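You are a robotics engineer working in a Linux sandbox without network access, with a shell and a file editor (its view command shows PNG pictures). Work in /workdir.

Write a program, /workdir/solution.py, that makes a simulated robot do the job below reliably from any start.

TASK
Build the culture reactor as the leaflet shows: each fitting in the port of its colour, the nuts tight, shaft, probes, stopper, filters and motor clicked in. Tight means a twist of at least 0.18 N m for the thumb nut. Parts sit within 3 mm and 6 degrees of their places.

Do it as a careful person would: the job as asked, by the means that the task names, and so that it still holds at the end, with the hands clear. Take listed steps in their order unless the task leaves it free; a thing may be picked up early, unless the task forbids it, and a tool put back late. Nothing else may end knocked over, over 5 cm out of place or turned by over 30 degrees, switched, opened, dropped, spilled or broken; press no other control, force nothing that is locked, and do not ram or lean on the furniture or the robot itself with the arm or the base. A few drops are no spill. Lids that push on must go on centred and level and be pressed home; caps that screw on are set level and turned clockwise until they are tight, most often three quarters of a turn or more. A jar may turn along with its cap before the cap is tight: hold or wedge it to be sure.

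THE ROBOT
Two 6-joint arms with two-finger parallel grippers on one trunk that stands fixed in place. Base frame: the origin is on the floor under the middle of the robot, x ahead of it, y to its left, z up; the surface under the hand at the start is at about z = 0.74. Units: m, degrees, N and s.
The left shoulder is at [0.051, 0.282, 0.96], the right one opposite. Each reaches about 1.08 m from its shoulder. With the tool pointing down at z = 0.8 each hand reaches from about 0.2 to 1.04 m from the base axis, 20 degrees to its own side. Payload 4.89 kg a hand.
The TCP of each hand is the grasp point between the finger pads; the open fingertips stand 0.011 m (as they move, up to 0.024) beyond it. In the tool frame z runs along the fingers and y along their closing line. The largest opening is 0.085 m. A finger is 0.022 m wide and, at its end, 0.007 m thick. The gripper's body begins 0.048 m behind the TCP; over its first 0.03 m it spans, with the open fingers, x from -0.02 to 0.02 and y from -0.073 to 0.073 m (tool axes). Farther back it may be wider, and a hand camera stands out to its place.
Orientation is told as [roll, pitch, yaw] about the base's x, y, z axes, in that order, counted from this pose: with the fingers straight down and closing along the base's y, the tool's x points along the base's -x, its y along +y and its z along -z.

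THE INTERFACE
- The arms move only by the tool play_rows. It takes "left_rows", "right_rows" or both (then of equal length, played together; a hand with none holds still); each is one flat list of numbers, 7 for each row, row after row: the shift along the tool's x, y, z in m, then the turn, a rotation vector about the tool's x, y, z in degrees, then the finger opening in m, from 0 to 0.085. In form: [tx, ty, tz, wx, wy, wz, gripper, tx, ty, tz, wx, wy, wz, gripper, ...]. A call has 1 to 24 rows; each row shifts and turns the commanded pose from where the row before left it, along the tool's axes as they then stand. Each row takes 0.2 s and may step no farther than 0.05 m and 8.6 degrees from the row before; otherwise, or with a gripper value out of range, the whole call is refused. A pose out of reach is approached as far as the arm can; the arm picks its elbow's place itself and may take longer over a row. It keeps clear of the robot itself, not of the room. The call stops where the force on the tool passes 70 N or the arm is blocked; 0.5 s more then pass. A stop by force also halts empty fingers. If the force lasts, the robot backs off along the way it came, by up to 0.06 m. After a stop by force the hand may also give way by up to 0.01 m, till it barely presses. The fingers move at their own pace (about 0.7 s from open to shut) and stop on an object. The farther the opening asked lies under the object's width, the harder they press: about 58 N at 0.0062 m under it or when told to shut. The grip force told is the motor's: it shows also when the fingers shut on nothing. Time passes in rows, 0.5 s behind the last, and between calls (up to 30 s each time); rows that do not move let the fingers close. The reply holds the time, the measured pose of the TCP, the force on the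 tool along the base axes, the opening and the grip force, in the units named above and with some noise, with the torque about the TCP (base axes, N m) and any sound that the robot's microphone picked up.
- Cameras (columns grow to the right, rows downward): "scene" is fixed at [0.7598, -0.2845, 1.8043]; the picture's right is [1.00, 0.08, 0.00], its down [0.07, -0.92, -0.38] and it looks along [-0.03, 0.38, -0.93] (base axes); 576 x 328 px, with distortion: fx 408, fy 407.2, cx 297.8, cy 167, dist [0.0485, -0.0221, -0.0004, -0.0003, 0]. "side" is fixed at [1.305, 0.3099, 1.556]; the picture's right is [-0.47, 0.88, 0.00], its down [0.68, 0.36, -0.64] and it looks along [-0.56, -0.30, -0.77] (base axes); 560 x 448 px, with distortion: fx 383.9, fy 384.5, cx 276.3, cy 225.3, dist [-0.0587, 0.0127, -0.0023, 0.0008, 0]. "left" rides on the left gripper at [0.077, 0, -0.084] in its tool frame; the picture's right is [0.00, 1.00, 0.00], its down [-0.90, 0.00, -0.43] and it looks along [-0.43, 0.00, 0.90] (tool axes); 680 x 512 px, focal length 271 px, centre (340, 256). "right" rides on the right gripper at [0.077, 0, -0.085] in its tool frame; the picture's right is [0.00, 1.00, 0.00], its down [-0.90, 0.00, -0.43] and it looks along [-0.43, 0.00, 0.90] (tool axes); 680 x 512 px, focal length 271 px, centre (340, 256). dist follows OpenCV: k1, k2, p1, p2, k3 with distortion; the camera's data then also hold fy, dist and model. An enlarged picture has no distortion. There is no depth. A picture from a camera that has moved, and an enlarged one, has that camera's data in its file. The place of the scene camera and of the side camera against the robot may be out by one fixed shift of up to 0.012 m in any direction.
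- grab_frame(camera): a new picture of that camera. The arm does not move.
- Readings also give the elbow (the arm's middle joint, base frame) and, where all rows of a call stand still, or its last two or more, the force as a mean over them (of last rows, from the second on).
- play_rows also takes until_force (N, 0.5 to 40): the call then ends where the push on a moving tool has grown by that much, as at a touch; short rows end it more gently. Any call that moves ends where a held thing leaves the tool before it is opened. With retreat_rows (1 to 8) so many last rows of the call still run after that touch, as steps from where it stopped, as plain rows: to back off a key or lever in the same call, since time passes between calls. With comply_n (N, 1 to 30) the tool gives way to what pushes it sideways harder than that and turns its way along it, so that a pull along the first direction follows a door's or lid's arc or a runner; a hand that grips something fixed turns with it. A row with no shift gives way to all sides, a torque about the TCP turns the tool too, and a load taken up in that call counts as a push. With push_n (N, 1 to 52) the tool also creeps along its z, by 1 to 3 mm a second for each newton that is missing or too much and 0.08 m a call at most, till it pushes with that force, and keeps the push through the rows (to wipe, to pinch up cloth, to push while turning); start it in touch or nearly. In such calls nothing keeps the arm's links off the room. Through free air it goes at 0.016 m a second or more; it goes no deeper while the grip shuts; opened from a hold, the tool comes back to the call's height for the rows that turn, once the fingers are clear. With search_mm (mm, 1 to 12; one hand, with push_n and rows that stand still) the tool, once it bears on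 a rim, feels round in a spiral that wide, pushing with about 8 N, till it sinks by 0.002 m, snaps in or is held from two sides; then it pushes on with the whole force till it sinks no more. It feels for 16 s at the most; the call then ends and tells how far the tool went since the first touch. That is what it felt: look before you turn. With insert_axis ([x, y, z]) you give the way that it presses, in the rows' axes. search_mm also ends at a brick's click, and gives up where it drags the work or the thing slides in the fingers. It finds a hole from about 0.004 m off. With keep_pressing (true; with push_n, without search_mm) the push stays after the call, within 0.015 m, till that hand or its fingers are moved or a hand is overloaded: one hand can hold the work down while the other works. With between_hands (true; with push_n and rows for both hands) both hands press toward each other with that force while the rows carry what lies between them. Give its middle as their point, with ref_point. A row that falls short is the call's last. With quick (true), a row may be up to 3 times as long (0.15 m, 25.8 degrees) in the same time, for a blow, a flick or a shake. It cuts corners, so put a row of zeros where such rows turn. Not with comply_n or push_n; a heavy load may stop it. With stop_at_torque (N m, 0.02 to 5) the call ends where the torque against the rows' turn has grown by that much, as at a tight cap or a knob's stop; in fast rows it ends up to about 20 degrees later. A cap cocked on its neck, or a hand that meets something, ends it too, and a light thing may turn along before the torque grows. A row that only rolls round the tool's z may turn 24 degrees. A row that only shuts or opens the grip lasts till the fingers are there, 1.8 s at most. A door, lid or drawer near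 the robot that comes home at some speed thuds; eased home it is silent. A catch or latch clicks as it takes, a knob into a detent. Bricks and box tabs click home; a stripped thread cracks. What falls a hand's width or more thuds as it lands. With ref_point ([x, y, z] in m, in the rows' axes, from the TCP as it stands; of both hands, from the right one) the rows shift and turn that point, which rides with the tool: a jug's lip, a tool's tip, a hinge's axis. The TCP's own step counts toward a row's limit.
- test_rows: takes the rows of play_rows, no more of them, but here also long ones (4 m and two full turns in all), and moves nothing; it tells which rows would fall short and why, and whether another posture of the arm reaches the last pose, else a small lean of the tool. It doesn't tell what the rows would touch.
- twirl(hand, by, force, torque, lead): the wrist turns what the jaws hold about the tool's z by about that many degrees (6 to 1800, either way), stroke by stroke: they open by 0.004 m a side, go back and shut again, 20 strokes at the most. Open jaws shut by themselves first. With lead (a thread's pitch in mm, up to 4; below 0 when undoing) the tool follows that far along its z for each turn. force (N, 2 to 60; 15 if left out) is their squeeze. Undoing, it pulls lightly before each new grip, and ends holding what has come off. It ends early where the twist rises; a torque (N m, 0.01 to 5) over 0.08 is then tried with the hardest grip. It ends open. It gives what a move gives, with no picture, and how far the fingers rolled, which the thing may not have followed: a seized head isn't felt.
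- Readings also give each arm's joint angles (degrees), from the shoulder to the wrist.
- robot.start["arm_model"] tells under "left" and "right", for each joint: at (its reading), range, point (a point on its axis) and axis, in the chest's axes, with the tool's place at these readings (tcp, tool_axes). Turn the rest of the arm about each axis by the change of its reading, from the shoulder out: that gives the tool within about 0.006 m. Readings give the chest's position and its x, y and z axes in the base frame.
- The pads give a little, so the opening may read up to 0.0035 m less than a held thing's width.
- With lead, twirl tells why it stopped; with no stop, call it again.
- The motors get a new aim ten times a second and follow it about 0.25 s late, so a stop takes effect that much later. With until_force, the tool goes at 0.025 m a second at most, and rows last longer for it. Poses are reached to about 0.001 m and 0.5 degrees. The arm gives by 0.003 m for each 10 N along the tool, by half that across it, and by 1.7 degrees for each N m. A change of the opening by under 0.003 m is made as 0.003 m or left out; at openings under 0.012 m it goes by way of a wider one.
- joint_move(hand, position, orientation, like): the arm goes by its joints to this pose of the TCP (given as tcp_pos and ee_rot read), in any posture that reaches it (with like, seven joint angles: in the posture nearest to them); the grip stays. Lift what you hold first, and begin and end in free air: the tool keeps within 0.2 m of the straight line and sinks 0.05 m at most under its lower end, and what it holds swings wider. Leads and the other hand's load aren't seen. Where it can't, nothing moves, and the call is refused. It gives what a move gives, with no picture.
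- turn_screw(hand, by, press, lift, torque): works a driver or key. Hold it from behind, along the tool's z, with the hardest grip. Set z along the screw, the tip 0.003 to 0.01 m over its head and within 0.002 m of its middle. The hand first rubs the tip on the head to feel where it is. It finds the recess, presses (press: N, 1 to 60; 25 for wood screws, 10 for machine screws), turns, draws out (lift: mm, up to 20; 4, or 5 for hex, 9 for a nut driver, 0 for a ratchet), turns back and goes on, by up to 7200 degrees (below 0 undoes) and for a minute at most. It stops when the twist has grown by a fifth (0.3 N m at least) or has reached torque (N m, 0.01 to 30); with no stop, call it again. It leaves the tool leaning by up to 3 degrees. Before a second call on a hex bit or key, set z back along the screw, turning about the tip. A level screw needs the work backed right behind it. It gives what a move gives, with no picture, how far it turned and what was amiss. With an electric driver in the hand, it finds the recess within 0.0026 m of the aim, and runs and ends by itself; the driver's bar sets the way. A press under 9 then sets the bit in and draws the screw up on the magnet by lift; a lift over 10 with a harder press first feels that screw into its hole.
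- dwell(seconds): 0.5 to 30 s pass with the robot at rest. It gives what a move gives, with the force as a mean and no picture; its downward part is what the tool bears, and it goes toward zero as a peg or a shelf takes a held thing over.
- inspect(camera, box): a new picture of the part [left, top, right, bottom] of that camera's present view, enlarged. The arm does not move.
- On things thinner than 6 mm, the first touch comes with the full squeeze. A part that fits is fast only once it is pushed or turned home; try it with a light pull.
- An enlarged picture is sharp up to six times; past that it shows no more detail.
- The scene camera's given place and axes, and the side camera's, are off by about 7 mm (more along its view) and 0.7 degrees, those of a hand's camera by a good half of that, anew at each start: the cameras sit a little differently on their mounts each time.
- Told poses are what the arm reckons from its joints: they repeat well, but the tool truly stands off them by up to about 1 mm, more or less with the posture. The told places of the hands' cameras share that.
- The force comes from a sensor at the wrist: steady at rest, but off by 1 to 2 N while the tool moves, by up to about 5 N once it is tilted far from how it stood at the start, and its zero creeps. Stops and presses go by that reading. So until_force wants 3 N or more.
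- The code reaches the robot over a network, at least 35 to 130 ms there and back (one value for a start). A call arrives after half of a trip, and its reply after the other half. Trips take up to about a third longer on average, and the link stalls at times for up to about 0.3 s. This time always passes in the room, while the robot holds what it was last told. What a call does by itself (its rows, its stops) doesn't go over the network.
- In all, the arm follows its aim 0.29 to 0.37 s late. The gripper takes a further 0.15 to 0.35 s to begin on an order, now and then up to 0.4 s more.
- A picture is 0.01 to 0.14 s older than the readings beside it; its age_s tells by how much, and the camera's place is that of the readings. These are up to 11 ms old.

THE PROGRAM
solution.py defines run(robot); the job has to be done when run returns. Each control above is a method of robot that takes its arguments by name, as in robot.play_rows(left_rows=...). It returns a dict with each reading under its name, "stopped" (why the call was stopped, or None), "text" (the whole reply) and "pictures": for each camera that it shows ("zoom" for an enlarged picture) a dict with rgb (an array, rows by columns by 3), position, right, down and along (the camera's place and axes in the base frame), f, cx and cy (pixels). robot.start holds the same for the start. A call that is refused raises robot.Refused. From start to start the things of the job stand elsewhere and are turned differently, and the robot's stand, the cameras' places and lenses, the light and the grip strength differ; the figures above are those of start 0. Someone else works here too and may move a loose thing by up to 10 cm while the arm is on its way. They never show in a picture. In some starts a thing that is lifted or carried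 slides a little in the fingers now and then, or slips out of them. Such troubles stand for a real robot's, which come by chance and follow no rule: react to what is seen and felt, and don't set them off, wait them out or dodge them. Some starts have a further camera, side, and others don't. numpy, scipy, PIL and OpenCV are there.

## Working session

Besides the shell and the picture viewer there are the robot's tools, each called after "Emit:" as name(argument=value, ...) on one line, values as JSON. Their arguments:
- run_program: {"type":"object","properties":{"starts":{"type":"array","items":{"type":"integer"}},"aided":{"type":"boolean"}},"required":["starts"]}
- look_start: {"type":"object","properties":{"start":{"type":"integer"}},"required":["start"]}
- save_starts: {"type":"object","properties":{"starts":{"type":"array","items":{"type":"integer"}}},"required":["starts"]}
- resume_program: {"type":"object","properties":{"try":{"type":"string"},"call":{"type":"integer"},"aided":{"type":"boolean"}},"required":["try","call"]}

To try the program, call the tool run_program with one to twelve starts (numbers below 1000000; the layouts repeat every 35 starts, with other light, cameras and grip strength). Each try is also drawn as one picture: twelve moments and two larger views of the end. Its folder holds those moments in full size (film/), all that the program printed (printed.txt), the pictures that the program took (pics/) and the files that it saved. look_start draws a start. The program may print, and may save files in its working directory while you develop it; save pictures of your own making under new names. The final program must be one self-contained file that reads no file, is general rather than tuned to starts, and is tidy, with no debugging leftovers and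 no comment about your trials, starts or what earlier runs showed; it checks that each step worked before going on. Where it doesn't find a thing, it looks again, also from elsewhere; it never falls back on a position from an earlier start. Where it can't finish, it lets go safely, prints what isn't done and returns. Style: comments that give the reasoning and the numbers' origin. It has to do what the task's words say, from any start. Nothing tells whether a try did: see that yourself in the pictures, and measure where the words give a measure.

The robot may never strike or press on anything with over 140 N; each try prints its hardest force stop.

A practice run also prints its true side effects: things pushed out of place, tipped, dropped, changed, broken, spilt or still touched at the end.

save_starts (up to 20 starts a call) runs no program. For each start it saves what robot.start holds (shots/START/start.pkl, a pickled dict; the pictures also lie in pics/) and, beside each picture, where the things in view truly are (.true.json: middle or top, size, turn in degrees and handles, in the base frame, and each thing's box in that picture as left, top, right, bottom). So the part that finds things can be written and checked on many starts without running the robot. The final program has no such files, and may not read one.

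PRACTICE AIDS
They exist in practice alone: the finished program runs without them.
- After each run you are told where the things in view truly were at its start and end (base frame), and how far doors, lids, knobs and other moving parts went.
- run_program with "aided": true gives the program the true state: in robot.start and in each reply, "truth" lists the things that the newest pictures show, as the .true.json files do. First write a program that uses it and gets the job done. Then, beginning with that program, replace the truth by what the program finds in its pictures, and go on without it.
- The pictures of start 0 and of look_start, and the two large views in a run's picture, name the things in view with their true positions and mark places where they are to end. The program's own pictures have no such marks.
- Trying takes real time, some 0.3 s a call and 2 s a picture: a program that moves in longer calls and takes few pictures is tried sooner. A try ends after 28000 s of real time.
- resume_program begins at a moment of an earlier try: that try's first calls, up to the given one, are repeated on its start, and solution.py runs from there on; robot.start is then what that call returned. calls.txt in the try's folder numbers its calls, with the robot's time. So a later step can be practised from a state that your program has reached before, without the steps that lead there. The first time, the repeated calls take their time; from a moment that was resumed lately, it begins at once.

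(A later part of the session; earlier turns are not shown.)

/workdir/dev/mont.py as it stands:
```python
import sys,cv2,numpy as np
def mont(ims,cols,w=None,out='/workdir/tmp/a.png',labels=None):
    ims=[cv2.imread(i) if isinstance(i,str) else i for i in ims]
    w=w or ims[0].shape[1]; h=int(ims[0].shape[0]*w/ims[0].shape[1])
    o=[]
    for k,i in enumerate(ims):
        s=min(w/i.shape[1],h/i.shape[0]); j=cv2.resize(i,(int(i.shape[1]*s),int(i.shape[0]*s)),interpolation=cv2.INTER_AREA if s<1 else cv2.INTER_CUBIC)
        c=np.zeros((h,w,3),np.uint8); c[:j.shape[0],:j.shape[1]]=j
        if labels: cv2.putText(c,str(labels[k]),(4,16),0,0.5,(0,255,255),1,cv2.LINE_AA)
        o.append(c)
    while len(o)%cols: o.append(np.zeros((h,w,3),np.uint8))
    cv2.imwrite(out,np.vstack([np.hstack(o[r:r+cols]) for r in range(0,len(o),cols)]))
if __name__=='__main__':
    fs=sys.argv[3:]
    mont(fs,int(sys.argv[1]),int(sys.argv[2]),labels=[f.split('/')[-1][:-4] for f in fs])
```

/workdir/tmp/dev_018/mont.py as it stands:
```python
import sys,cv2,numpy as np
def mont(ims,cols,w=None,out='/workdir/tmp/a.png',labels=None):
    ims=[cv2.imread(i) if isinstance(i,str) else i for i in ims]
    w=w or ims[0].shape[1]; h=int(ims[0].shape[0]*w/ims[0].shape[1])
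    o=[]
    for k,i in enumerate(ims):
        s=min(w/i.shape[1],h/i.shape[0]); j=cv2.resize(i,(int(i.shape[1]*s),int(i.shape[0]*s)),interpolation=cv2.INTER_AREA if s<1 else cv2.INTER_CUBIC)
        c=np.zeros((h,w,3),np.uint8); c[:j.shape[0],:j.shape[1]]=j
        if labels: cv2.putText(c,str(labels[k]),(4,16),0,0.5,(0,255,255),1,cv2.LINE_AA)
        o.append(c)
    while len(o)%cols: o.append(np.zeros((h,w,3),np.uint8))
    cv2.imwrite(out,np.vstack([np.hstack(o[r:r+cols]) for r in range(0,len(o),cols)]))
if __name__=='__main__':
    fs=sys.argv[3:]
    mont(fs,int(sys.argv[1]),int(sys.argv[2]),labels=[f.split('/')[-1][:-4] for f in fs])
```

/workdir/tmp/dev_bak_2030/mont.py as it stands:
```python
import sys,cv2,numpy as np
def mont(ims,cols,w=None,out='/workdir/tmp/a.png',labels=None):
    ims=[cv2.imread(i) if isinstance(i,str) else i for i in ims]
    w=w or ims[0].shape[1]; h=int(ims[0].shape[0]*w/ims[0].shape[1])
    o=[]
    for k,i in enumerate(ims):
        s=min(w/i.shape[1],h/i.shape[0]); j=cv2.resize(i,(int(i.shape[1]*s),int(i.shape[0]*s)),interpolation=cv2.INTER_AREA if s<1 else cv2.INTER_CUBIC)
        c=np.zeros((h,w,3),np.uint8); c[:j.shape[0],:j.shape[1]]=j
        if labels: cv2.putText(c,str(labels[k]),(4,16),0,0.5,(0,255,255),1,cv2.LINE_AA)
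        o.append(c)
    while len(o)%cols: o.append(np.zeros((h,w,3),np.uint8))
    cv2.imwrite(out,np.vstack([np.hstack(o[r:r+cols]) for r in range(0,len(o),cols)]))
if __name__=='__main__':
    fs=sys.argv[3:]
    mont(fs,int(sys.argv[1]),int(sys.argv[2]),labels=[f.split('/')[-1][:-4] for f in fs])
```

```bash
cd /workdir/dev; ./py mont.py 3 600 ../log/035_start115/042.jpg ../log/035_start115/047.jpg ../log/035_start115/048.jpg ../log/035_start114/047.jpg ../log/035_start114/048.jpg ../log/035_start114/050.jpg; grep -v "    off\|  found\|  check\|hunt\|  scrutiny" ../log/035_start127/log.txt | sed -n '/stage 5/,/stage 6/p' | cut -c1-190;  grep -v "    off\|  found\|  check\|hunt\|  scrutiny" ../log/035_start130/log.txt | sed -n '/stage 5/,/stage 6/p' | head -9| cut -c1-190
```

```text
178/306s == stage 5 head plate cpu 79
183/311s fit head plate [1006.0, -124.2, 752.0] by [0.2, -0.1, 0.0] tilt 0.0 agree 0.91 #29
183/311s pick head plate lean 22 [-4.1, 1.5, 39.8]
187/322s fit head plate [1006.0, -124.4, 752.0] by [0.0, -0.2, -0.1] tilt 0.0 agree 0.82 #30
190/327s grip 31.2 ([-0.3, -0.1, -0.1], [-0.3, 0.1, 0.0]) [-0.7 -0.8  0.1]
191/329s     risen [-0.3, 0.1, -0.5] [-0.3, -0.0, -0.1]
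196/339s hold 0.63 ([0.2, -0.2, -0.1], [0.2, -0.3, -1.7]) SLID 0.80 ([0.2, -1.5, 0.0], [-1.5, 0.1, -3.5]) #31
196/339s TROUBLE the head plate cannot be put in as it is held
196/339s TROUBLE the head plate cannot be put in as it is held
196/339s put down head plate [645.0, -335.0, 734.0]
200/350s hold 0.78 ([0.6, -0.4, -0.1], [-0.0, -0.3, -0.1]) slid 0.78 ([0.6, -0.4, -0.4], [0.2, -0.2, -0.1]) #32
201/355s   down 12.0 ([0.1, -0.2, 12.0], [0.4, -0.1, 0.1]) [-0.4 -0.5 -1. ] None 
202/357s     stop [647.0, -337.9, 780.0] aim [-0.1, -0.1, -3.2] [-0.6  0.2 -0.7] [-0.17 -0.11 -0.03] stopped in row 2 (right hand): the force on the tool changed by as much as was asked; the
202/357s   down 3.0 ([-0.0, 0.2, 6.3], [-0.0, 0.2, 0.1]) [-0.6  0.2 -0.7] STOP 
204/360s     risen [-0.1, -0.0, 0.1] [0.0, 0.0, 0.0]
207/363s fit head plate [635.9, -344.3, 746.0] by [-0.1, -0.0, 0.0] tilt 0.0 agree 0.79 #33
207/363s pick head plate lean 0 [0.0, 0.0, 37.4]
210/366s fit head plate [635.9, -344.0, 746.0] by [0.1, 0.3, -0.0] tilt 0.0 agree 0.46 #34
212/370s     stop [645.1, -335.0, 774.7] aim [-0.4, 0.6, -3.4] [ 0.2 -0.1  2. ] [-0.03  0.01  0.  ] stopped in row 2 (right hand): the force on the tool changed by as much as was asked; the 
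213/372s     risen [0.0, -0.1, -0.2] [-0.0, -0.1, 0.0]
213/372s TROUBLE the fingers met something on their way to the head plate
270/457s survey [('rack', [565.3, -132.7]), ('base', [787.1, -85.0]), ('leafl', [993.0, -351.0]), ('holde', [564.9, -40.5]), ('head ', [635.5, -344.7])]  []
270/457s clutter []
270/457s draw cut off filter
286/486s base [786.9, -85.1, 740.0] -177.76 ([-0.2, -0.1, -0.0], [0.0, 0.0, -0.4]) agree 0.60 0.44 ([0.3, 7.0, 5.5], [0.8, -0.0, 0.3]) #35 #36 #37 #38 #39
289/493s fit head plate [636.2, -344.4, 752.0] by [0.7, 0.3, 0.0] tilt 0.0 agree 0.89 #40
289/493s pick head plate lean 0 [0.0, 0.0, 37.4]
292/496s fit head plate [636.2, -344.4, 752.2] by [0.0, -0.0, 0.1] tilt 0.0 agree 0.72 #41
295/502s grip 32.0 ([-0.9, -0.3, 0.2], [0.1, -0.1, 0.1]) [-0.2 -0.5  0.9]
296/503s     risen [-0.9, 0.1, 0.1] [-0.0, 0.4, 0.2]
299/509s hold 0.69 ([-1.1, -0.9, 0.4], [-0.1, 0.5, -0.1]) slid 0.67 ([-1.2, -0.9, 0.7], [-0.7, 0.9, -0.2]) #42
301/513s sight base ([-0.5, -0.0, 0.0], [0.0, 0.0, 0.0]) agree 0.93 of 174 #43
302/515s   down 50.0 ([-0.1, -0.0, 50.0], [-0.3, -0.2, -0.1]) [-0.9 -0.4 -2.4] None 
303/517s   down 41.0 ([-0.1, -0.0, 40.8], [-0.3, -0.2, -0.1]) [-0.3 -0.4 -1.9] None 
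304/519s   down -2.5 ([0.6, -0.2, 0.1], [-0.1, 0.0, -0.1]) [-1.1 -1.   4.2] None 
306/523s     risen [0.4, -0.5, 0.1] [-0.4, -0.2, -0.3]
308/524s confirm head plate [0.1, 0.3, 0.6] agree 0.76 1332.8 #44
308/524s == stage 6 thumb nut cpu 102
160/258s == stage 5 head plate cpu 70
166/275s fit head plate [1006.1, -31.1, 752.1] by [1.1, 0.5, 0.1] tilt 0.0 agree 0.83 #26
166/275s relocate head plate left [570.0, -260.0] lean 38 tilt 0 to 0
169/281s fit head plate [1005.7, -31.0, 752.3] by [-0.4, 0.0, 0.2] tilt 0.0 agree 0.57 #27
172/286s grip 31.7 ([0.4, 0.2, 0.8], [-0.0, 0.3, -0.1]) [-0.6 -0.6  1.8]
173/288s     risen [1.6, 0.4, 3.0] [0.1, -0.1, 0.0]
178/300s hold 0.76 ([0.4, 1.5, -0.4], [0.3, 0.3, 1.1]) slid 0.77 ([0.4, 1.6, -0.5], [0.4, 0.4, 1.3]) #28
179/305s   down 12.0 ([0.0, -0.1, 11.0], [-0.0, -0.3, 0.1]) [ 1.  -1.1 -3. ] None 
180/306s     stop [572.9, -256.0, 780.6] aim [-0.0, 1.1, -1.9] [ 0.9 -0.6 -2.7] [ 0.05  0.15 -0.09] stopped in row 2 (left hand): the force on the tool changed by as much as was asked; the c
```

```bash
cd /workdir/dev; wc -l p*.py; cat p6_hand.py
```

```text
   178 p1_kin.py
   492 p2_world.py
   210 p3_vision.py
   206 p4_arm.py
   356 p5_survey.py
   504 p6_hand.py
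   485 p7_job.py
  2431 total
from p5_survey import *


# ---------------------------------------------------------------- handling one part

PAD = 11 * MM  # half a finger's width
ALL_ROUND = range(0, 360, 10)
LEANS = (0, 12, 22, 30, 38, 45, 52, 60, 75, 90, 105, 120)  # between the fingers and the part's axis
SLACK, RELEASE = 9 * MM, 7 * MM  # how much wider than the part the fingers are when they come and when they leave
HOVER = 30 * MM  # how high over its seat's mouth a part waits while it is looked at
FINE = (1.2 * MM, 0.6 * MM, 0.3 * MM)  # distances over which edges are sought in close pictures
TWIST = 0.18  # N m: what the task calls tight
PRESENT = 0.3  # least agreement of a part that is really there; a bare bench gives about 0.1
CLEAR = 0.45  # below this, a part that is there may still lie otherwise than thought


class Seat:
    """Where a part belongs: its pose in the host's frame (no host: the bench), how far it slides in, and how
    far short of the end the hand lets go of it."""

    def __init__(self, host, local, depth=0, short=0):
        self.host, self.local, self.depth, self.short = host, local, depth * MM, short * MM

    @property
    def T(self):
        return self.host.T @ self.local if self.host else self.local

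    @property
    def mouth(self):
        return self.T[:3, 3] + self.depth * UP


def grasps(thing, steepest):
    """Poses of the hand in the part's frame, those most nearly along its axis first, and the part's frames to
    try them in: all round if it stands, else those that have the hand more or less on top."""
    kind, lying = thing.kind, 25 < thing.tilt < 155
    lows, flip = kind.lying if lying else kind.lows, np.eye(4)
    frames = spins(thing.T, bearing(-thing.T[2, :3]) + np.array([0, -8, 8, -15, 15, -22, 22, -30, 30]) if lying else ALL_ROUND)
    if thing.tilt >= 155:  # on its head, it is taken from the other end
        lows, flip = [5 * MM], pose(kind.length * UP, turn((0, 1, 0), 180))
    closed, floor = hand_shape(round(kind.width / MM) + 1), thing.foot[2] + 2 * MM
    for lean, low in itertools.product(LEANS, lows):
        sin, cos = math.sin(math.radians(lean)), abs(math.cos(math.radians(lean)))
        # How far the pads' leading corner passes the axis. On a lying part the tips have to stay off the bench,
        # and a shallow grasp lets the hand roll toward one finger.
        passes = [PAD * cos + 12 * MM * sin]
        if lying:
            spare = apply(frames[0], (12 * MM * sin, 0, low + PAD * sin))[2] - floor
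            spare -= PAD * abs(math.cos(math.radians(lean - thing.tilt + 90)))
            deepest = passes[0] + min(spare, 0) / math.sin(math.radians(thing.tilt))
            passes = [deepest] * bool(deepest > 2 * MM) + [4 * MM] * bool(deepest > 5.5 * MM)
            passes += [7 * MM] * bool(deepest < 5.5 * MM and thing.perched)  # where it juts out over an edge
        for beyond, axes in itertools.product(passes, [hand_axes(180, -lean), hand_axes(0, lean)][:2 if lean else 1]):
            grasp = flip @ pose((beyond - PAD * cos, 0, low + PAD * sin) - tip_length(kind.width) * axes[:, 2], axes)
            x, _, z = apply(inverse(grasp), kind.core).T
            borne = ((np.abs(x) < PAD) & (z < tip_length(kind.width) - 1 * MM)).sum()  # mm of it between the pads
            clear = closed.distance(apply(inverse(grasp), kind.shape.skin), MM).min() > 0
            if borne >= 4 and clear and angle(grasp[:3, 2], -UP) < steepest + 1:
                yield frames, grasp


def touched(kind, hold):
    """The point of a held part's axis that is nearest to the middle of the pads."""
    return apply(inverse(hold), (tip_length(kind.width) - 8 * MM) * UP) * UP


def way_out(thing):
    """How far a part must be lifted straight up: 40 mm off the bench, and 125 out of a hole and past its neighbours."""
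    return 0.125 if thing.name in RACK and thing.tilt < 25 or thing.middle[2] > TABLE + 0.03 else 0.04


class Hand(Arm):
    def __init__(self, *basics):
        super().__init__(*basics)
        self.shunned = []  # poses in which the hand failed to take a part
        self.pressed = []  # the parts that it has pressed on
        self.misses = 0  # how often it has set out to put in the part that it holds

    # ---- choosing grasps

    def stances(self, frames, grasp, opening, rise, thing, point=None, least=TIGHT):
        """Those of the part's frames in which the hand can take up the grasp and rise from it, best first:
        with more room, a free sight of the point, and less turning of the wrist."""
        if not len(frames):
            return
        poses = frames @ grasp
        joints, able = self.linkage.joints(poses)
        able &= self.linkage.joints(raised(poses, rise))[1] & (poses[:, 2, 2] < -0.45)
        for T in self.shunned:
            able &= (np.abs(poses - T)[:, :3] > [0.25, 0.25, 0.25, 0.01]).any((1, 2))
        if not able.any():
            return
        frames, poses, joints = frames[able], poses[able], joints[able]
        room = self.room(poses, opening, [thing])
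        merit = np.minimum(room, 8 * MM) - 0.5 * MM * np.abs(joints[:, 5] - self.linkage.joints(self.aim)[0][0, 5])
        merit -= 1 * MM * (np.abs(joints[:, 5]) > 2.7) + 1 * MM * (joints[:, 2] < 0.35)  # near the joints' ends
        if point is not None:
            merit += 3 * MM * self.sees(raised(poses, rise), point, [thing])
        for k in np.argsort(-merit):
            if room[k] > least and self.open_above(poses[k], opening, [thing], least):
                yield frames[k]

    def stance(self, *conditions, **more):
        return next(self.stances(*conditions, **more), None)

    def takes(self, thing, steepest=180):
        """The grasps in which the hand can take the part from where it is."""
        least = TIGHT / 2 if thing.perched else TIGHT  # the tips have to come close to what it lies on
        for frames, grasp in grasps(thing, steepest):
            starts = self.stances(frames, grasp, thing.kind.width + SLACK, way_out(thing), thing, thing.middle, least)
            for frame in itertools.islice(starts, None if thing.kind.keyed else 1):
                yield inverse(thing.T) @ frame @ grasp

    def puts(self, thing, grasp, seat, least=TIGHT):
        """The part's frame at the seat in which the hand can best let go of it, or None."""
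        frames = spins(raised(seat.T, seat.short), [0] if thing.kind.keyed else ALL_ROUND)
        rise = seat.depth - seat.short + HOVER
        return self.stance(frames, grasp, thing.kind.width + RELEASE, rise, thing, seat.mouth, least)

    def plan(self, thing, seat, steepest):
        """A grasp that serves both where the part is and at the seat, or None."""
        return next((grasp for grasp in self.takes(thing, steepest) if self.puts(thing, grasp, seat) is not None), None)

    # ---- taking a part

    def miss(self, thing, why):
        """Gives up on the part's place, and on that of the rack or holder that it stood in."""
        thing.lost = True
        if thing.carrier and not thing.carrier.kind and thing.carrier.name != 'base':
            thing.carrier.lost = True
        raise Trouble(why)

    def fit(self, thing, views, poses, reach):
        """Fits a part that rests somewhere to close pictures, and gives it with its agreement. It may lean a little
        where it stands in a hole."""
        others = self.world.apart_from(thing)
        seen = fit_part(thing.name, poses, views, others, reach)
        refine({seen: freedom(2 * MM, 0.2 * MM, 3, 0.7 if thing.carrier else 0)}, views, others, FINE)
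        return seen, agreement(seen, views[-1:], others)[0][0] * credible(seen, views, others)

    def accept(self, thing, seen, score, view):
        log('fit', thing.name, mm(seen.middle), 'by', mm(seen.middle - thing.middle), 'tilt %.1f' % seen.tilt, 'agree %.2f' % score, (seen, view))  # dev
        if score < PRESENT:
            self.miss(thing, f'the {thing.name} is not where it was')
        thing.T = seen.T

    def examine(self, thing):
        """Measures the part from above, and gives the picture. End-on, a rod looks much like the hole that it
        stands in, so it is seen from a slant."""
        radius, kind = thing.shape.ball[1], thing.kind
        view = self.peer(thing, thing.middle, radius + 14 * MM, radius + 0.16, slant=30 if thing.carrier else 10)
        yaws = (-4, 0, 4) if kind.keyed or thing.tilt > 5 else range(0, kind.period or 1, 15)
        poses = [pose(thing.middle, turn(UP, yaw)) @ pose(-thing.middle) @ thing.T for yaw in yaws]
        seen, score = self.fit(thing, [view], poses, (6 if thing.carrier else 12) * MM)
        if not thing.carrier and not kind.keyed:  # from close by, it may plainly rest in another way than thought
            other, better = self.fit(thing, [view], poses_on(thing.foot, kind, kind.rests), 12 * MM)
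            log('  rests %.2f %.2f' % (score, better), 'differ %.0f' % angle(other.T[:3, 2], seen.T[:3, 2]))  # dev
            if better > score + (0.01 if min(seen.tilt, other.tilt) > 45 else 0.04):  # a filter's two ends differ little
                seen, score = other, better
            if PRESENT / 2 < score < CLEAR and self.scrutinise([thing], thing.foot):
                return view
        self.accept(thing, seen, score, view)
        return view

    def scrutinise(self, things, place):
        """Looks at the place from three sides for any of the parts, resting or else leaning in any way on what
        is there. Tells whether it found one."""
        others, yaw = self.world.apart_from(*things), bearing(place - self.linkage.foot)
        reach = max(22 * MM, *[thing.kind.length / 2 + 8 * MM for thing in things])
        radius = reach + max(thing.shape.ball[1] for thing in things)
        views = [self.peer(things[0], place + 0.015 * UP, radius, 0.15 + radius, yaw + aside, 25) for aside in (0, 110, -110)]
        levels = [shelf[0, 2] for shelf in self.world.shelves() if abs(shelf[0, 2] - place[2]) < 0.05
                  and cv2.pointPolygonTest(cv2.convexHull(shelf[:, :2].astype(np.float32)), place[:2], True) > -reach]
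        best = 0, None, None
        for leaning in (False, True):
            for thing, z in itertools.product({t.name: t for t in things}.values(), levels):
                tilts = range(8, 180, 8 if thing.shape.ball[1] > 0.03 else 16) if leaning else thing.kind.rests
                seen = fit_part(thing.name, poses_on((*place[:2], z), thing.kind, tilts), views, others, reach, leaning)
                refine({seen: freedom(1 * MM, 1 * MM * leaning, 3, 3 * leaning)}, views, others, FINE)
                score = loose_agreement(seen, views, others, 1 * MM) * credible(seen, views, others)
                log('  scrutiny', thing.name, leaning, mm(seen.middle), 'tilt %.0f agree %.2f' % (seen.tilt, score))  # dev
                best = max(best, (score - 0.03 * leaning, thing, seen), key=lambda trial: trial[0])
            if best[0] > CLEAR + 0.1:
                break
        score, thing, seen = best
        log('scrutinised', mm(place), '%.2f' % score, *[(seen, view) for view in views if seen])  # dev
        if score > CLEAR - 0.05:
            thing.T, thing.carrier, thing.lost = seen.T, None, False
        return score > CLEAR - 0.05

    def close_on(self, thing):
        self.move(grip=0, still=2)
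        if not thing.kind.narrowest - 3 * MM < self.opening < thing.kind.width + 1 * MM:  # the pads give a little
            log('  opening', mm(self.opening))  # dev
            self.move(grip=thing.kind.width + SLACK, still=1)
            self.rise(0.04)
            self.miss(thing, f'the fingers did not close on the {thing.name} as they should')

    def pick(self, thing, grasp, view):
        kind = thing.kind
        self.shunned.append(thing.T @ grasp)
        self.go(raised(thing.T @ grasp, 0.04), grip=kind.width + SLACK)
        views = [view, self.look(thing.middle, thing.shape.ball[1] + 6 * MM)]
        self.accept(thing, *self.fit(thing, views, [thing.T], 3 * MM), views[1])
        if any(self.steer(raised(thing.T @ grasp, height), until_force=7) for height in (12 * MM, 0)):
            if not thing.perched or (self.at - thing.T @ grasp)[2, 3] > 2 * MM:  # else it was only what the part lies on
                self.rise(0.04)
                self.miss(thing, f'the fingers met something on their way to the {thing.name}')
            self.play([raised(self.at, 0.5 * MM)])
        self.close_on(thing)
        log('grip', mm(self.opening), dm(thing.T @ grasp, self.at), self.force)  # dev
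        # The pads centre the part between them and lay its axis along their faces.
        hold = inverse(self.at) @ thing.T
        square = Rotation.align_vectors([hold[:3, 2] * (1, 0, 1)], [hold[:3, 2]])[0].as_matrix()
        rotation, point = square @ hold[:3, :3], touched(kind, hold)
        self.hold = pose(apply(hold, point) * (1, 0, 1) - rotation @ point, rotation)
        self.held, self.heard, self.misses, thing.carrier = thing, '', 0, None
        self.shunned.clear()
        self.lift(way_out(thing))

    def lift(self, height):
        """Lifts the held part straight up or, from under something, after the shortest sidestep that frees it."""
        start, ways = raised(self.aim, 3 * MM), []
        for length, way in [(0, 0), *itertools.product((5, 10, 20, 40, 70), range(0, 360, 20))] * (self.held.tilt > 15):
            aside = shifted(start, length * MM * heading(way))
            path = np.concatenate([line(start, aside), line(aside, raised(aside, height))])
            ways.append((self.laden_room(path, self.opening).min() - length * MM / 100, aside))
            if ways[-1][0] > -1 * MM:
                break
        if len(ways) > 1:
            log('  sidestep', dm(start, max(ways, key=lambda way: way[0])[1])[0], mm([ways[0][0], max(w[0] for w in ways)]))  # dev
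            self.play([start, max(ways, key=lambda way: way[0])[1]], step=0.005, until_force=10)
        self.rise(height)

    # ---- putting it in

    def study_hold(self):
        """Measures how the part sits in the fingers. One picture tells little of its distance from the camera, so
        the part is taken to be near where it was gripped, unless it has plainly slid or swung: tells which."""
        thing, others, kind = self.held, self.world.apart_from(self.held), self.held.kind
        view = self.look(thing.middle, thing.shape.ball[1] + 8 * MM)
        (x, y, z), point = self.at[:3, :3].T, touched(kind, self.hold)
        pivot = apply(thing.T, point)
        across, step = np.cross(y, thing.T[:3, 2]), math.degrees(1.4 * MM / thing.shape.ball[1])

        def best(T, shifts, tolerance):
            """The larger a change, the more clearly it has to show: by 0.005 for each degree or mm."""
            way = np.linalg.norm(apply(T, point) + shifts - pivot, axis=1) / MM
            scores = agreement(thing.moved(T), [view], others, shifts, tolerance)[0]
< truncated lines 259-271 >
...) for T in [thing.T, *[T for _, T in trials[:count]]]), key=lambda fit: fit[0])
        slides = shift_grid(0.01, 0.8 * MM, x, z)
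        spun = spins(thing.T, np.arange(-24, 25, round(2 * step)) if kind.period else [0])
        if kind.keyed:  # too many turns to try each with every swing
            spun = [thing.T, max(spun, key=lambda T: best(T, slides, 1.2 * MM)[0])]
        slid = search([pose(pivot, turn(y, swing) @ turn(across, roll)) @ pose(-pivot) @ T for T in spun
                       for swing in np.arange(-16, 16, step) for roll in (-step, 0, step)], slides, 8, 2 * MM, 4)
        kept = search([thing.T], shift_grid(1.6 * MM, 0.4 * MM, *view.T[:3, :2].T), 1, 0.4 * MM, 1.2)
        changed = slid[0] > kept[0] + 0.06
        log('hold', '%.2f' % kept[0], dm(thing.T, kept[1]), 'SLID' if changed else 'slid', '%.2f' % slid[0], dm(thing.T, slid[1]), (thing.moved((slid if changed else kept)[1]), view))  # dev
        thing.T = (slid if changed else kept)[1]
        self.hold = inverse(self.at) @ thing.T
        return changed

    def sight(self, seat):
        """Corrects the host's place by what shows round the mouth of the seat, from the posture in which the
        part goes in; the arm's own errors are then the same in the picture and in the move."""
        host, others = self.world.whole(seat.host)
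        view = self.look(seat.mouth, max(0.028, 1.3 * self.held.shape.box[1, 0]))
        refine({host: freedom(1.5 * MM, yaw=0.3)}, [view], others, (2 * MM, *FINE))
        score, length = agreement(host, [view], others)
        log('sight', host.name, dm(seat.host.T, host.T), 'agree %.2f of %.0f' % (score[0], length / MM), (host, view))  # dev
        if score[0] > PRESENT:
            self.world.move(seat.host, host.T)
        elif length > 0.03:  # with less than that in view, the picture tells nothing either way
            self.world.one('rack' if seat.host.name == 'rack' else 'base').lost = True
            raise Trouble(f'the {host.name} is not where it was')

    def place(self, seat):
        """Takes the held part to the seat and slides it in as far as a light push goes. Gives its turn there."""
        thing = self.held
        self.misses += 1

        def above(height):
            return raised(seat.T @ spin @ inverse(self.hold), height)

        def gap():
            return thing.T[2, 3] - seat.T[2, 3] - seat.short
        for _ in range(2):
            frame = self.puts(thing, inverse(self.hold), seat, least=0.5 * MM)
            if frame is None:
                raise Trouble(f'the {thing.name} cannot be put in as it is held')
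            spin = inverse(raised(seat.T, seat.short)) @ frame
            self.go(above(seat.depth + HOVER))
            if not self.study_hold():
                break
        if seat.host:
            self.sight(seat)
        self.heard = ''
        for height in (seat.depth + 12 * MM, seat.depth + 3 * MM, seat.short - 2.5 * MM):
            stopped = self.steer(above(height), until_force=6)
            log('  down', mm(height), dm(above(0), self.at), self.force, stopped and 'STOP', self.heard)  # dev
            if stopped:
                break
        if seat.host and gap() > 4 * MM:
            self.push(8, search_mm=3.5)
            log('  SEARCH', dm(above(0), self.at), self.force, self.heard)  # dev
        if gap() > (4 if seat.host else 13) * MM and not self.clicked():
            self.rise(seat.depth - seat.short + HOVER - gap())
            raise Trouble(f'the {thing.name} did not go in')
        return spin

    def push(self, newtons, path=(), **options):
        """Pushes straight down, then eases off: the arm gives by 0.3 mm a newton, so its aim is that much too deep."""
        down = [float(value) for value in -self.aim[2, :3]]
        if not self.play(path, still=0 if len(path) else 8, push_n=newtons, insert_axis=down, **options):
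            log('    pushed', self.force)  # dev
            self.aim = raised(self.at, -0.3 * MM * newtons)
            self.play([self.at])

    def release(self, seat, spin):
        thing, self.held = self.held, None
        self.move(grip=thing.kind.width + RELEASE, still=1)
        thing.T, thing.carrier, thing.kind = seat.T @ spin, seat.host, KINDS[thing.name]
        self.rise(0.045)

    def clicked(self):
        return 'snap' in self.heard or 'click' in self.heard

    def press(self, thing):
        """Presses on the part's top with shut fingertips, harder each time, till it clicks. Push fits take up
        to 45 N by the task's description."""
        grasp = pose((0, 0, thing.kind.length + tip_length(0)), FINGERS_DOWN)
        frame = self.stance(spins(thing.T, ALL_ROUND), grasp, 0, 0.02, thing)
        if frame is None:
            raise Trouble(f'the top of the {thing.name} cannot be reached')
        top = frame @ grasp
        self.go(raised(top, 0.02), grip=0)
        self.steer(raised(top, 8 * MM))
        if not self.steer(raised(top, -5 * MM), until_force=5):
            self.rise(0.04)
            self.miss(thing, f'the top of the {thing.name} was not felt')
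        log('  touch', dm(top, self.at), self.force, self.heard)  # dev
        for newtons in (20, 35, 50):
            if not self.clicked():
                self.push(newtons)
                log('  press', newtons, dm(top, self.at), self.force, self.heard)  # dev
        self.pressed.append(thing)
        self.rise(0.03)
        self.move(grip=thing.kind.width + RELEASE, still=1)

    def confirm(self, thing, seat):
        """Makes sure by a picture that the part sits in its seat. Failing that it also looks from the side, and
        then at the seat's mouth, where the part may have stuck."""
        radius, others, views = max(0.025, 1.2 * thing.shape.box[1, 0]), self.world.apart_from(thing), []
        for height, aside in ((0, False), (0, True), (seat.depth - 8 * MM, True)):
            T, yaw = raised(thing.T, height), bearing(-self.aim[:3, 0]) + 90
            top = apply(T, (0, 0, thing.kind.length - 8 * MM))
            views.append(self.peer(thing, top, radius, 0.16, yaw, slant=30) if aside else self.look(top, radius))
            shifts = (np.arange(-2 * MM, seat.depth + 2 * MM, 0.5 * MM) - height)[:, None] * UP
            poses = spins(T, range(0, thing.kind.period % 360 or 1, 10))
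            seen = thing.moved(best_poses(thing, poses, views, others, shifts, 0.6 * MM)[0])
            refine({seen: freedom(0.5 * MM, 1 * MM, 2, 3 if height else 0.5)}, views, others, FINE)
            score, length = agreement(seen, views, others)
            log('confirm', thing.name, mm(seen.T[:3, 3] - seat.T[:3, 3]), 'agree %.2f' % score[0], mm(length), (seen, views[-1]))  # dev
            if score[0] > PRESENT and seen.T[2, 3] - seat.T[2, 3] < 2.5 * MM:
                return
            if aside and score[0] > PRESENT:
                thing.T, thing.carrier = seen.T, None
                raise Trouble(f'the {thing.name} sits {(seen.T - seat.T)[2, 3] / MM:.0f} mm too high')
        thing.lost = True
        raise Trouble(f'the {thing.name} is not in its seat')

    # ---- the nuts, and things that have to be slid

    def tighten(self, nut):
        """Screws the nut down in strokes of the wrist, with the tool's axis on the stud."""
        grasp = pose((0, 0, 7 * MM + tip_length(nut.kind.width)), FINGERS_DOWN)
        opening = nut.kind.width + 8 * MM
        start = nut.T @ grasp
        roll = math.degrees(self.linkage.joints(start)[0][0, 5])
        sweep = spins(start, roll + np.arange(-156, 157, 12))  # clockwise, from one end of the joint to the other
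        clear = self.linkage.joints(sweep)[1] & (self.room(sweep, opening, [nut, nut.carrier]) > TIGHT)
        runs = [list(run) for free, run in itertools.groupby(range(len(sweep)), lambda k: clear[k]) if free]
        sweep = sweep[max(runs, key=len, default=[])]
        if len(sweep) < 5:
            raise Trouble('there is no room to turn the thumb nut')
        self.go(raised(sweep[0], 0.025), grip=opening)
        if any(self.steer(raised(sweep[0], height), until_force=7) for height in (12 * MM, 0)):
            self.rise(0.04)
            raise Trouble('the fingers met something on their way to the thumb nut')

        def reached():
            return np.abs(sweep[:, :3, 0] - self.aim[:3, 0]).sum(1).argmin()

        def rolls():
            """The sweep about the tool's z as it now stands: only rows that do nothing but roll may turn 24 degrees."""
            return spins(self.aim, 12 * (np.arange(len(sweep)) - reached()))
        # Fast strokes run it down till it drags on the gasket. From there it is turned step by step, till the
        # twist has three times read half as much again as what counts as tight; in the grip it jitters by 0.05.
        snug, proofs = False, 0
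        for _ in range(math.ceil(9 * 360 / 12 / (len(sweep) - 1))):  # the thread is 6 turns long
            idle = self.torque[2]
            self.close_on(nut)
            snug = snug or self.play(rolls()[1:], degrees=23.9, stop_at_torque=0.1)
            twists = []  # dev
            for T in rolls()[reached() + 1:]:
                self.move([T], degrees=23.9, still=2)
                proofs += self.torque[2] - idle > 1.5 * TWIST
                twists.append('%.2f' % (self.torque[2] - idle))  # dev
                if proofs == 3:
                    break
            log('  stroke', len(sweep), mm(self.opening), dm(nut.T @ grasp, self.at)[0], *twists)  # dev
            self.move(grip=opening, still=1)
            if proofs == 3:
                break
            self.move(rolls()[:reached()][::-1], degrees=23.9, still=2)
        self.rise(0.04)
        if proofs < 3:
            raise Trouble('the thumb nut did not get tight')

    def drag(self, base, shift):
        """Slides the base over the bench by its vessel's wall, at its leading side so that it does not swing round."""
        wall, opening = (VESSEL_OUTSIDE + VESSEL_INSIDE) / 2 * MM, 22 * MM
        grips = [(frame, pose((wall, 0, VESSEL_TOP * MM), hand_axes(yaw))) for frame in spins(base.T, ALL_ROUND) for yaw in (90, -90)]
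        for frame, grasp in sorted(grips, key=lambda grip: -grip[0][:3, 0] @ shift):
            ends = (frame, None), (shifted(frame, shift), base)
            if all(self.stance(end[None], grasp, opening, 0.04, ignore) is not None for end, ignore in ends):
                break
        else:
            raise Trouble('the base cannot be gripped')
        self.go(raised(frame @ grasp, 0.04), grip=opening)
        if any(self.steer(raised(frame @ grasp, height), until_force=7) for height in (0.026, 0)):
            self.rise(0.04)
            self.miss(base, 'the fingers met something on their way to the base')
        self.move(grip=0, still=2)
        before = self.at[:3, 3]
        self.play([shifted(self.aim, shift)], step=0.005, until_force=35)  # it slides at about 13 N
        log('drag', mm(shift), mm(self.at[:3, 3] - before), mm(self.opening), self.force)  # dev
        self.world.move(base, shifted(base.T, (self.at[:3, 3] - before) * (1, 1, 0)))
        self.aim = self.at
        self.move(grip=opening, still=3)
        self.rise(0.04)

    def pull(self, plate, shift):
        """Slides the head plate over the bench with shut fingertips pressed on its leading edge, which is some
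        60 mm nearer than its boss. Tells whether there was a way to."""
        edge = apply(plate.T, PLATE_TOP * MM * UP) + 0.056 * unit(shift)
        for lean, side in itertools.product(LEANS[:8], (1, -1)):
            axes = hand_axes(90 - 90 * side, lean * side)
            grasp = pose(PAD * math.sin(math.radians(lean)) * UP - tip_length(0) * axes[:, 2], axes)
            for frame in self.stances(spins(pose(edge), ALL_ROUND), grasp, 0, 0.02, plate):
                path = line(frame @ grasp, shifted(frame @ grasp, shift))
                if self.linkage.reaches(path) and self.room(path, 0, [plate]).min() > TIGHT and self.open_above(path[-1], 0, [plate]):
                    self.go(raised(frame @ grasp, 0.02), grip=0)
                    self.steer(raised(frame @ grasp, 8 * MM))
                    self.steer(raised(frame @ grasp, -3 * MM), until_force=5)
                    self.push(12, [shifted(self.aim, shift)], step=0.005)  # four times the plate's weight
                    self.rise(0.03)
                    plate.lost = True
                    return True
        return False

    def shove(self, thing, shift):
        """Pushes a part that cannot be gripped where it lies: with a finger's flat back, or with both fingers
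        a little apart, so that it stays before them. Where something stands close by, the fingers may meet the
        part off its middle or near its top. Tells whether there was a way to."""
        way, opening = unit(shift), min(thing.kind.width / 3, 9 * MM)
        side, body, half = np.cross(UP, way), thing.skin - thing.foot, 7.5 * MM + opening / 2
        corners = np.array(list(itertools.product((-PAD, 0, PAD), (-half, 0, half), [tip_length(opening)])))
        slants = sorted(itertools.product((0, 20, -20, 40, -40), (0, 20, -20, 35, -35)), key=lambda slant: math.hypot(*slant))
        axes = np.array([pose(rotation=hand_axes(bearing(way) + yaw, *slant)) for slant in slants for yaw in (0, 180, 90, 270)])
        tips = corners @ axes[:, :3, :3].transpose(0, 2, 1)
        axes[:, :3, 3] = -np.c_[tips[:, 4, :2], tips[..., 2].min(1)]
        for height, aside, back in itertools.product((4 * MM, body[:, 2].max() - 3.5 * MM), (0, 7 * MM, -7 * MM), (0.018, 0.032)):
            met = body[(np.abs(body @ side - aside) < 14 * MM) & (body[:, 2] > height)]
            if not len(met):
                continue
            starts = shifted(axes, thing.foot + ((met @ way).min() - back) * way + aside * side + height * UP)
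            starts = starts[self.linkage.joints(starts)[1] & (self.world.clearance(tips + starts[:, None, :3, 3], [], 0.01).min(1) > TIGHT)]
            for start in starts[self.room(starts, opening) > TIGHT][:8] if len(starts) else ():
                path = line(start, shifted(start, shift + (back - PAD) * way))
                if (self.linkage.reaches(path) and self.room(path, opening, [thing]).min() > TIGHT
                        and self.open_above(start, opening) and self.open_above(path[-1], opening, [thing])):
                    self.go(raised(start, 0.04), grip=opening)
                    if not self.steer(start, until_force=7):
                        self.play(path, step=0.005, until_force=7)
                    log('shoved', thing.name, mm(shift), mm([height, aside, back]), 'slant %.0f' % angle(-start[:3, 2], UP), dm(start, self.at)[0])  # dev
                    thing.T = shifted(thing.T, max((self.at - start)[:3, 3] @ way - back + PAD, 0) * way)
                    self.play([shifted(self.aim, -4 * MM * way)])
                    self.rise(0.04)
                    return True
        return False
```

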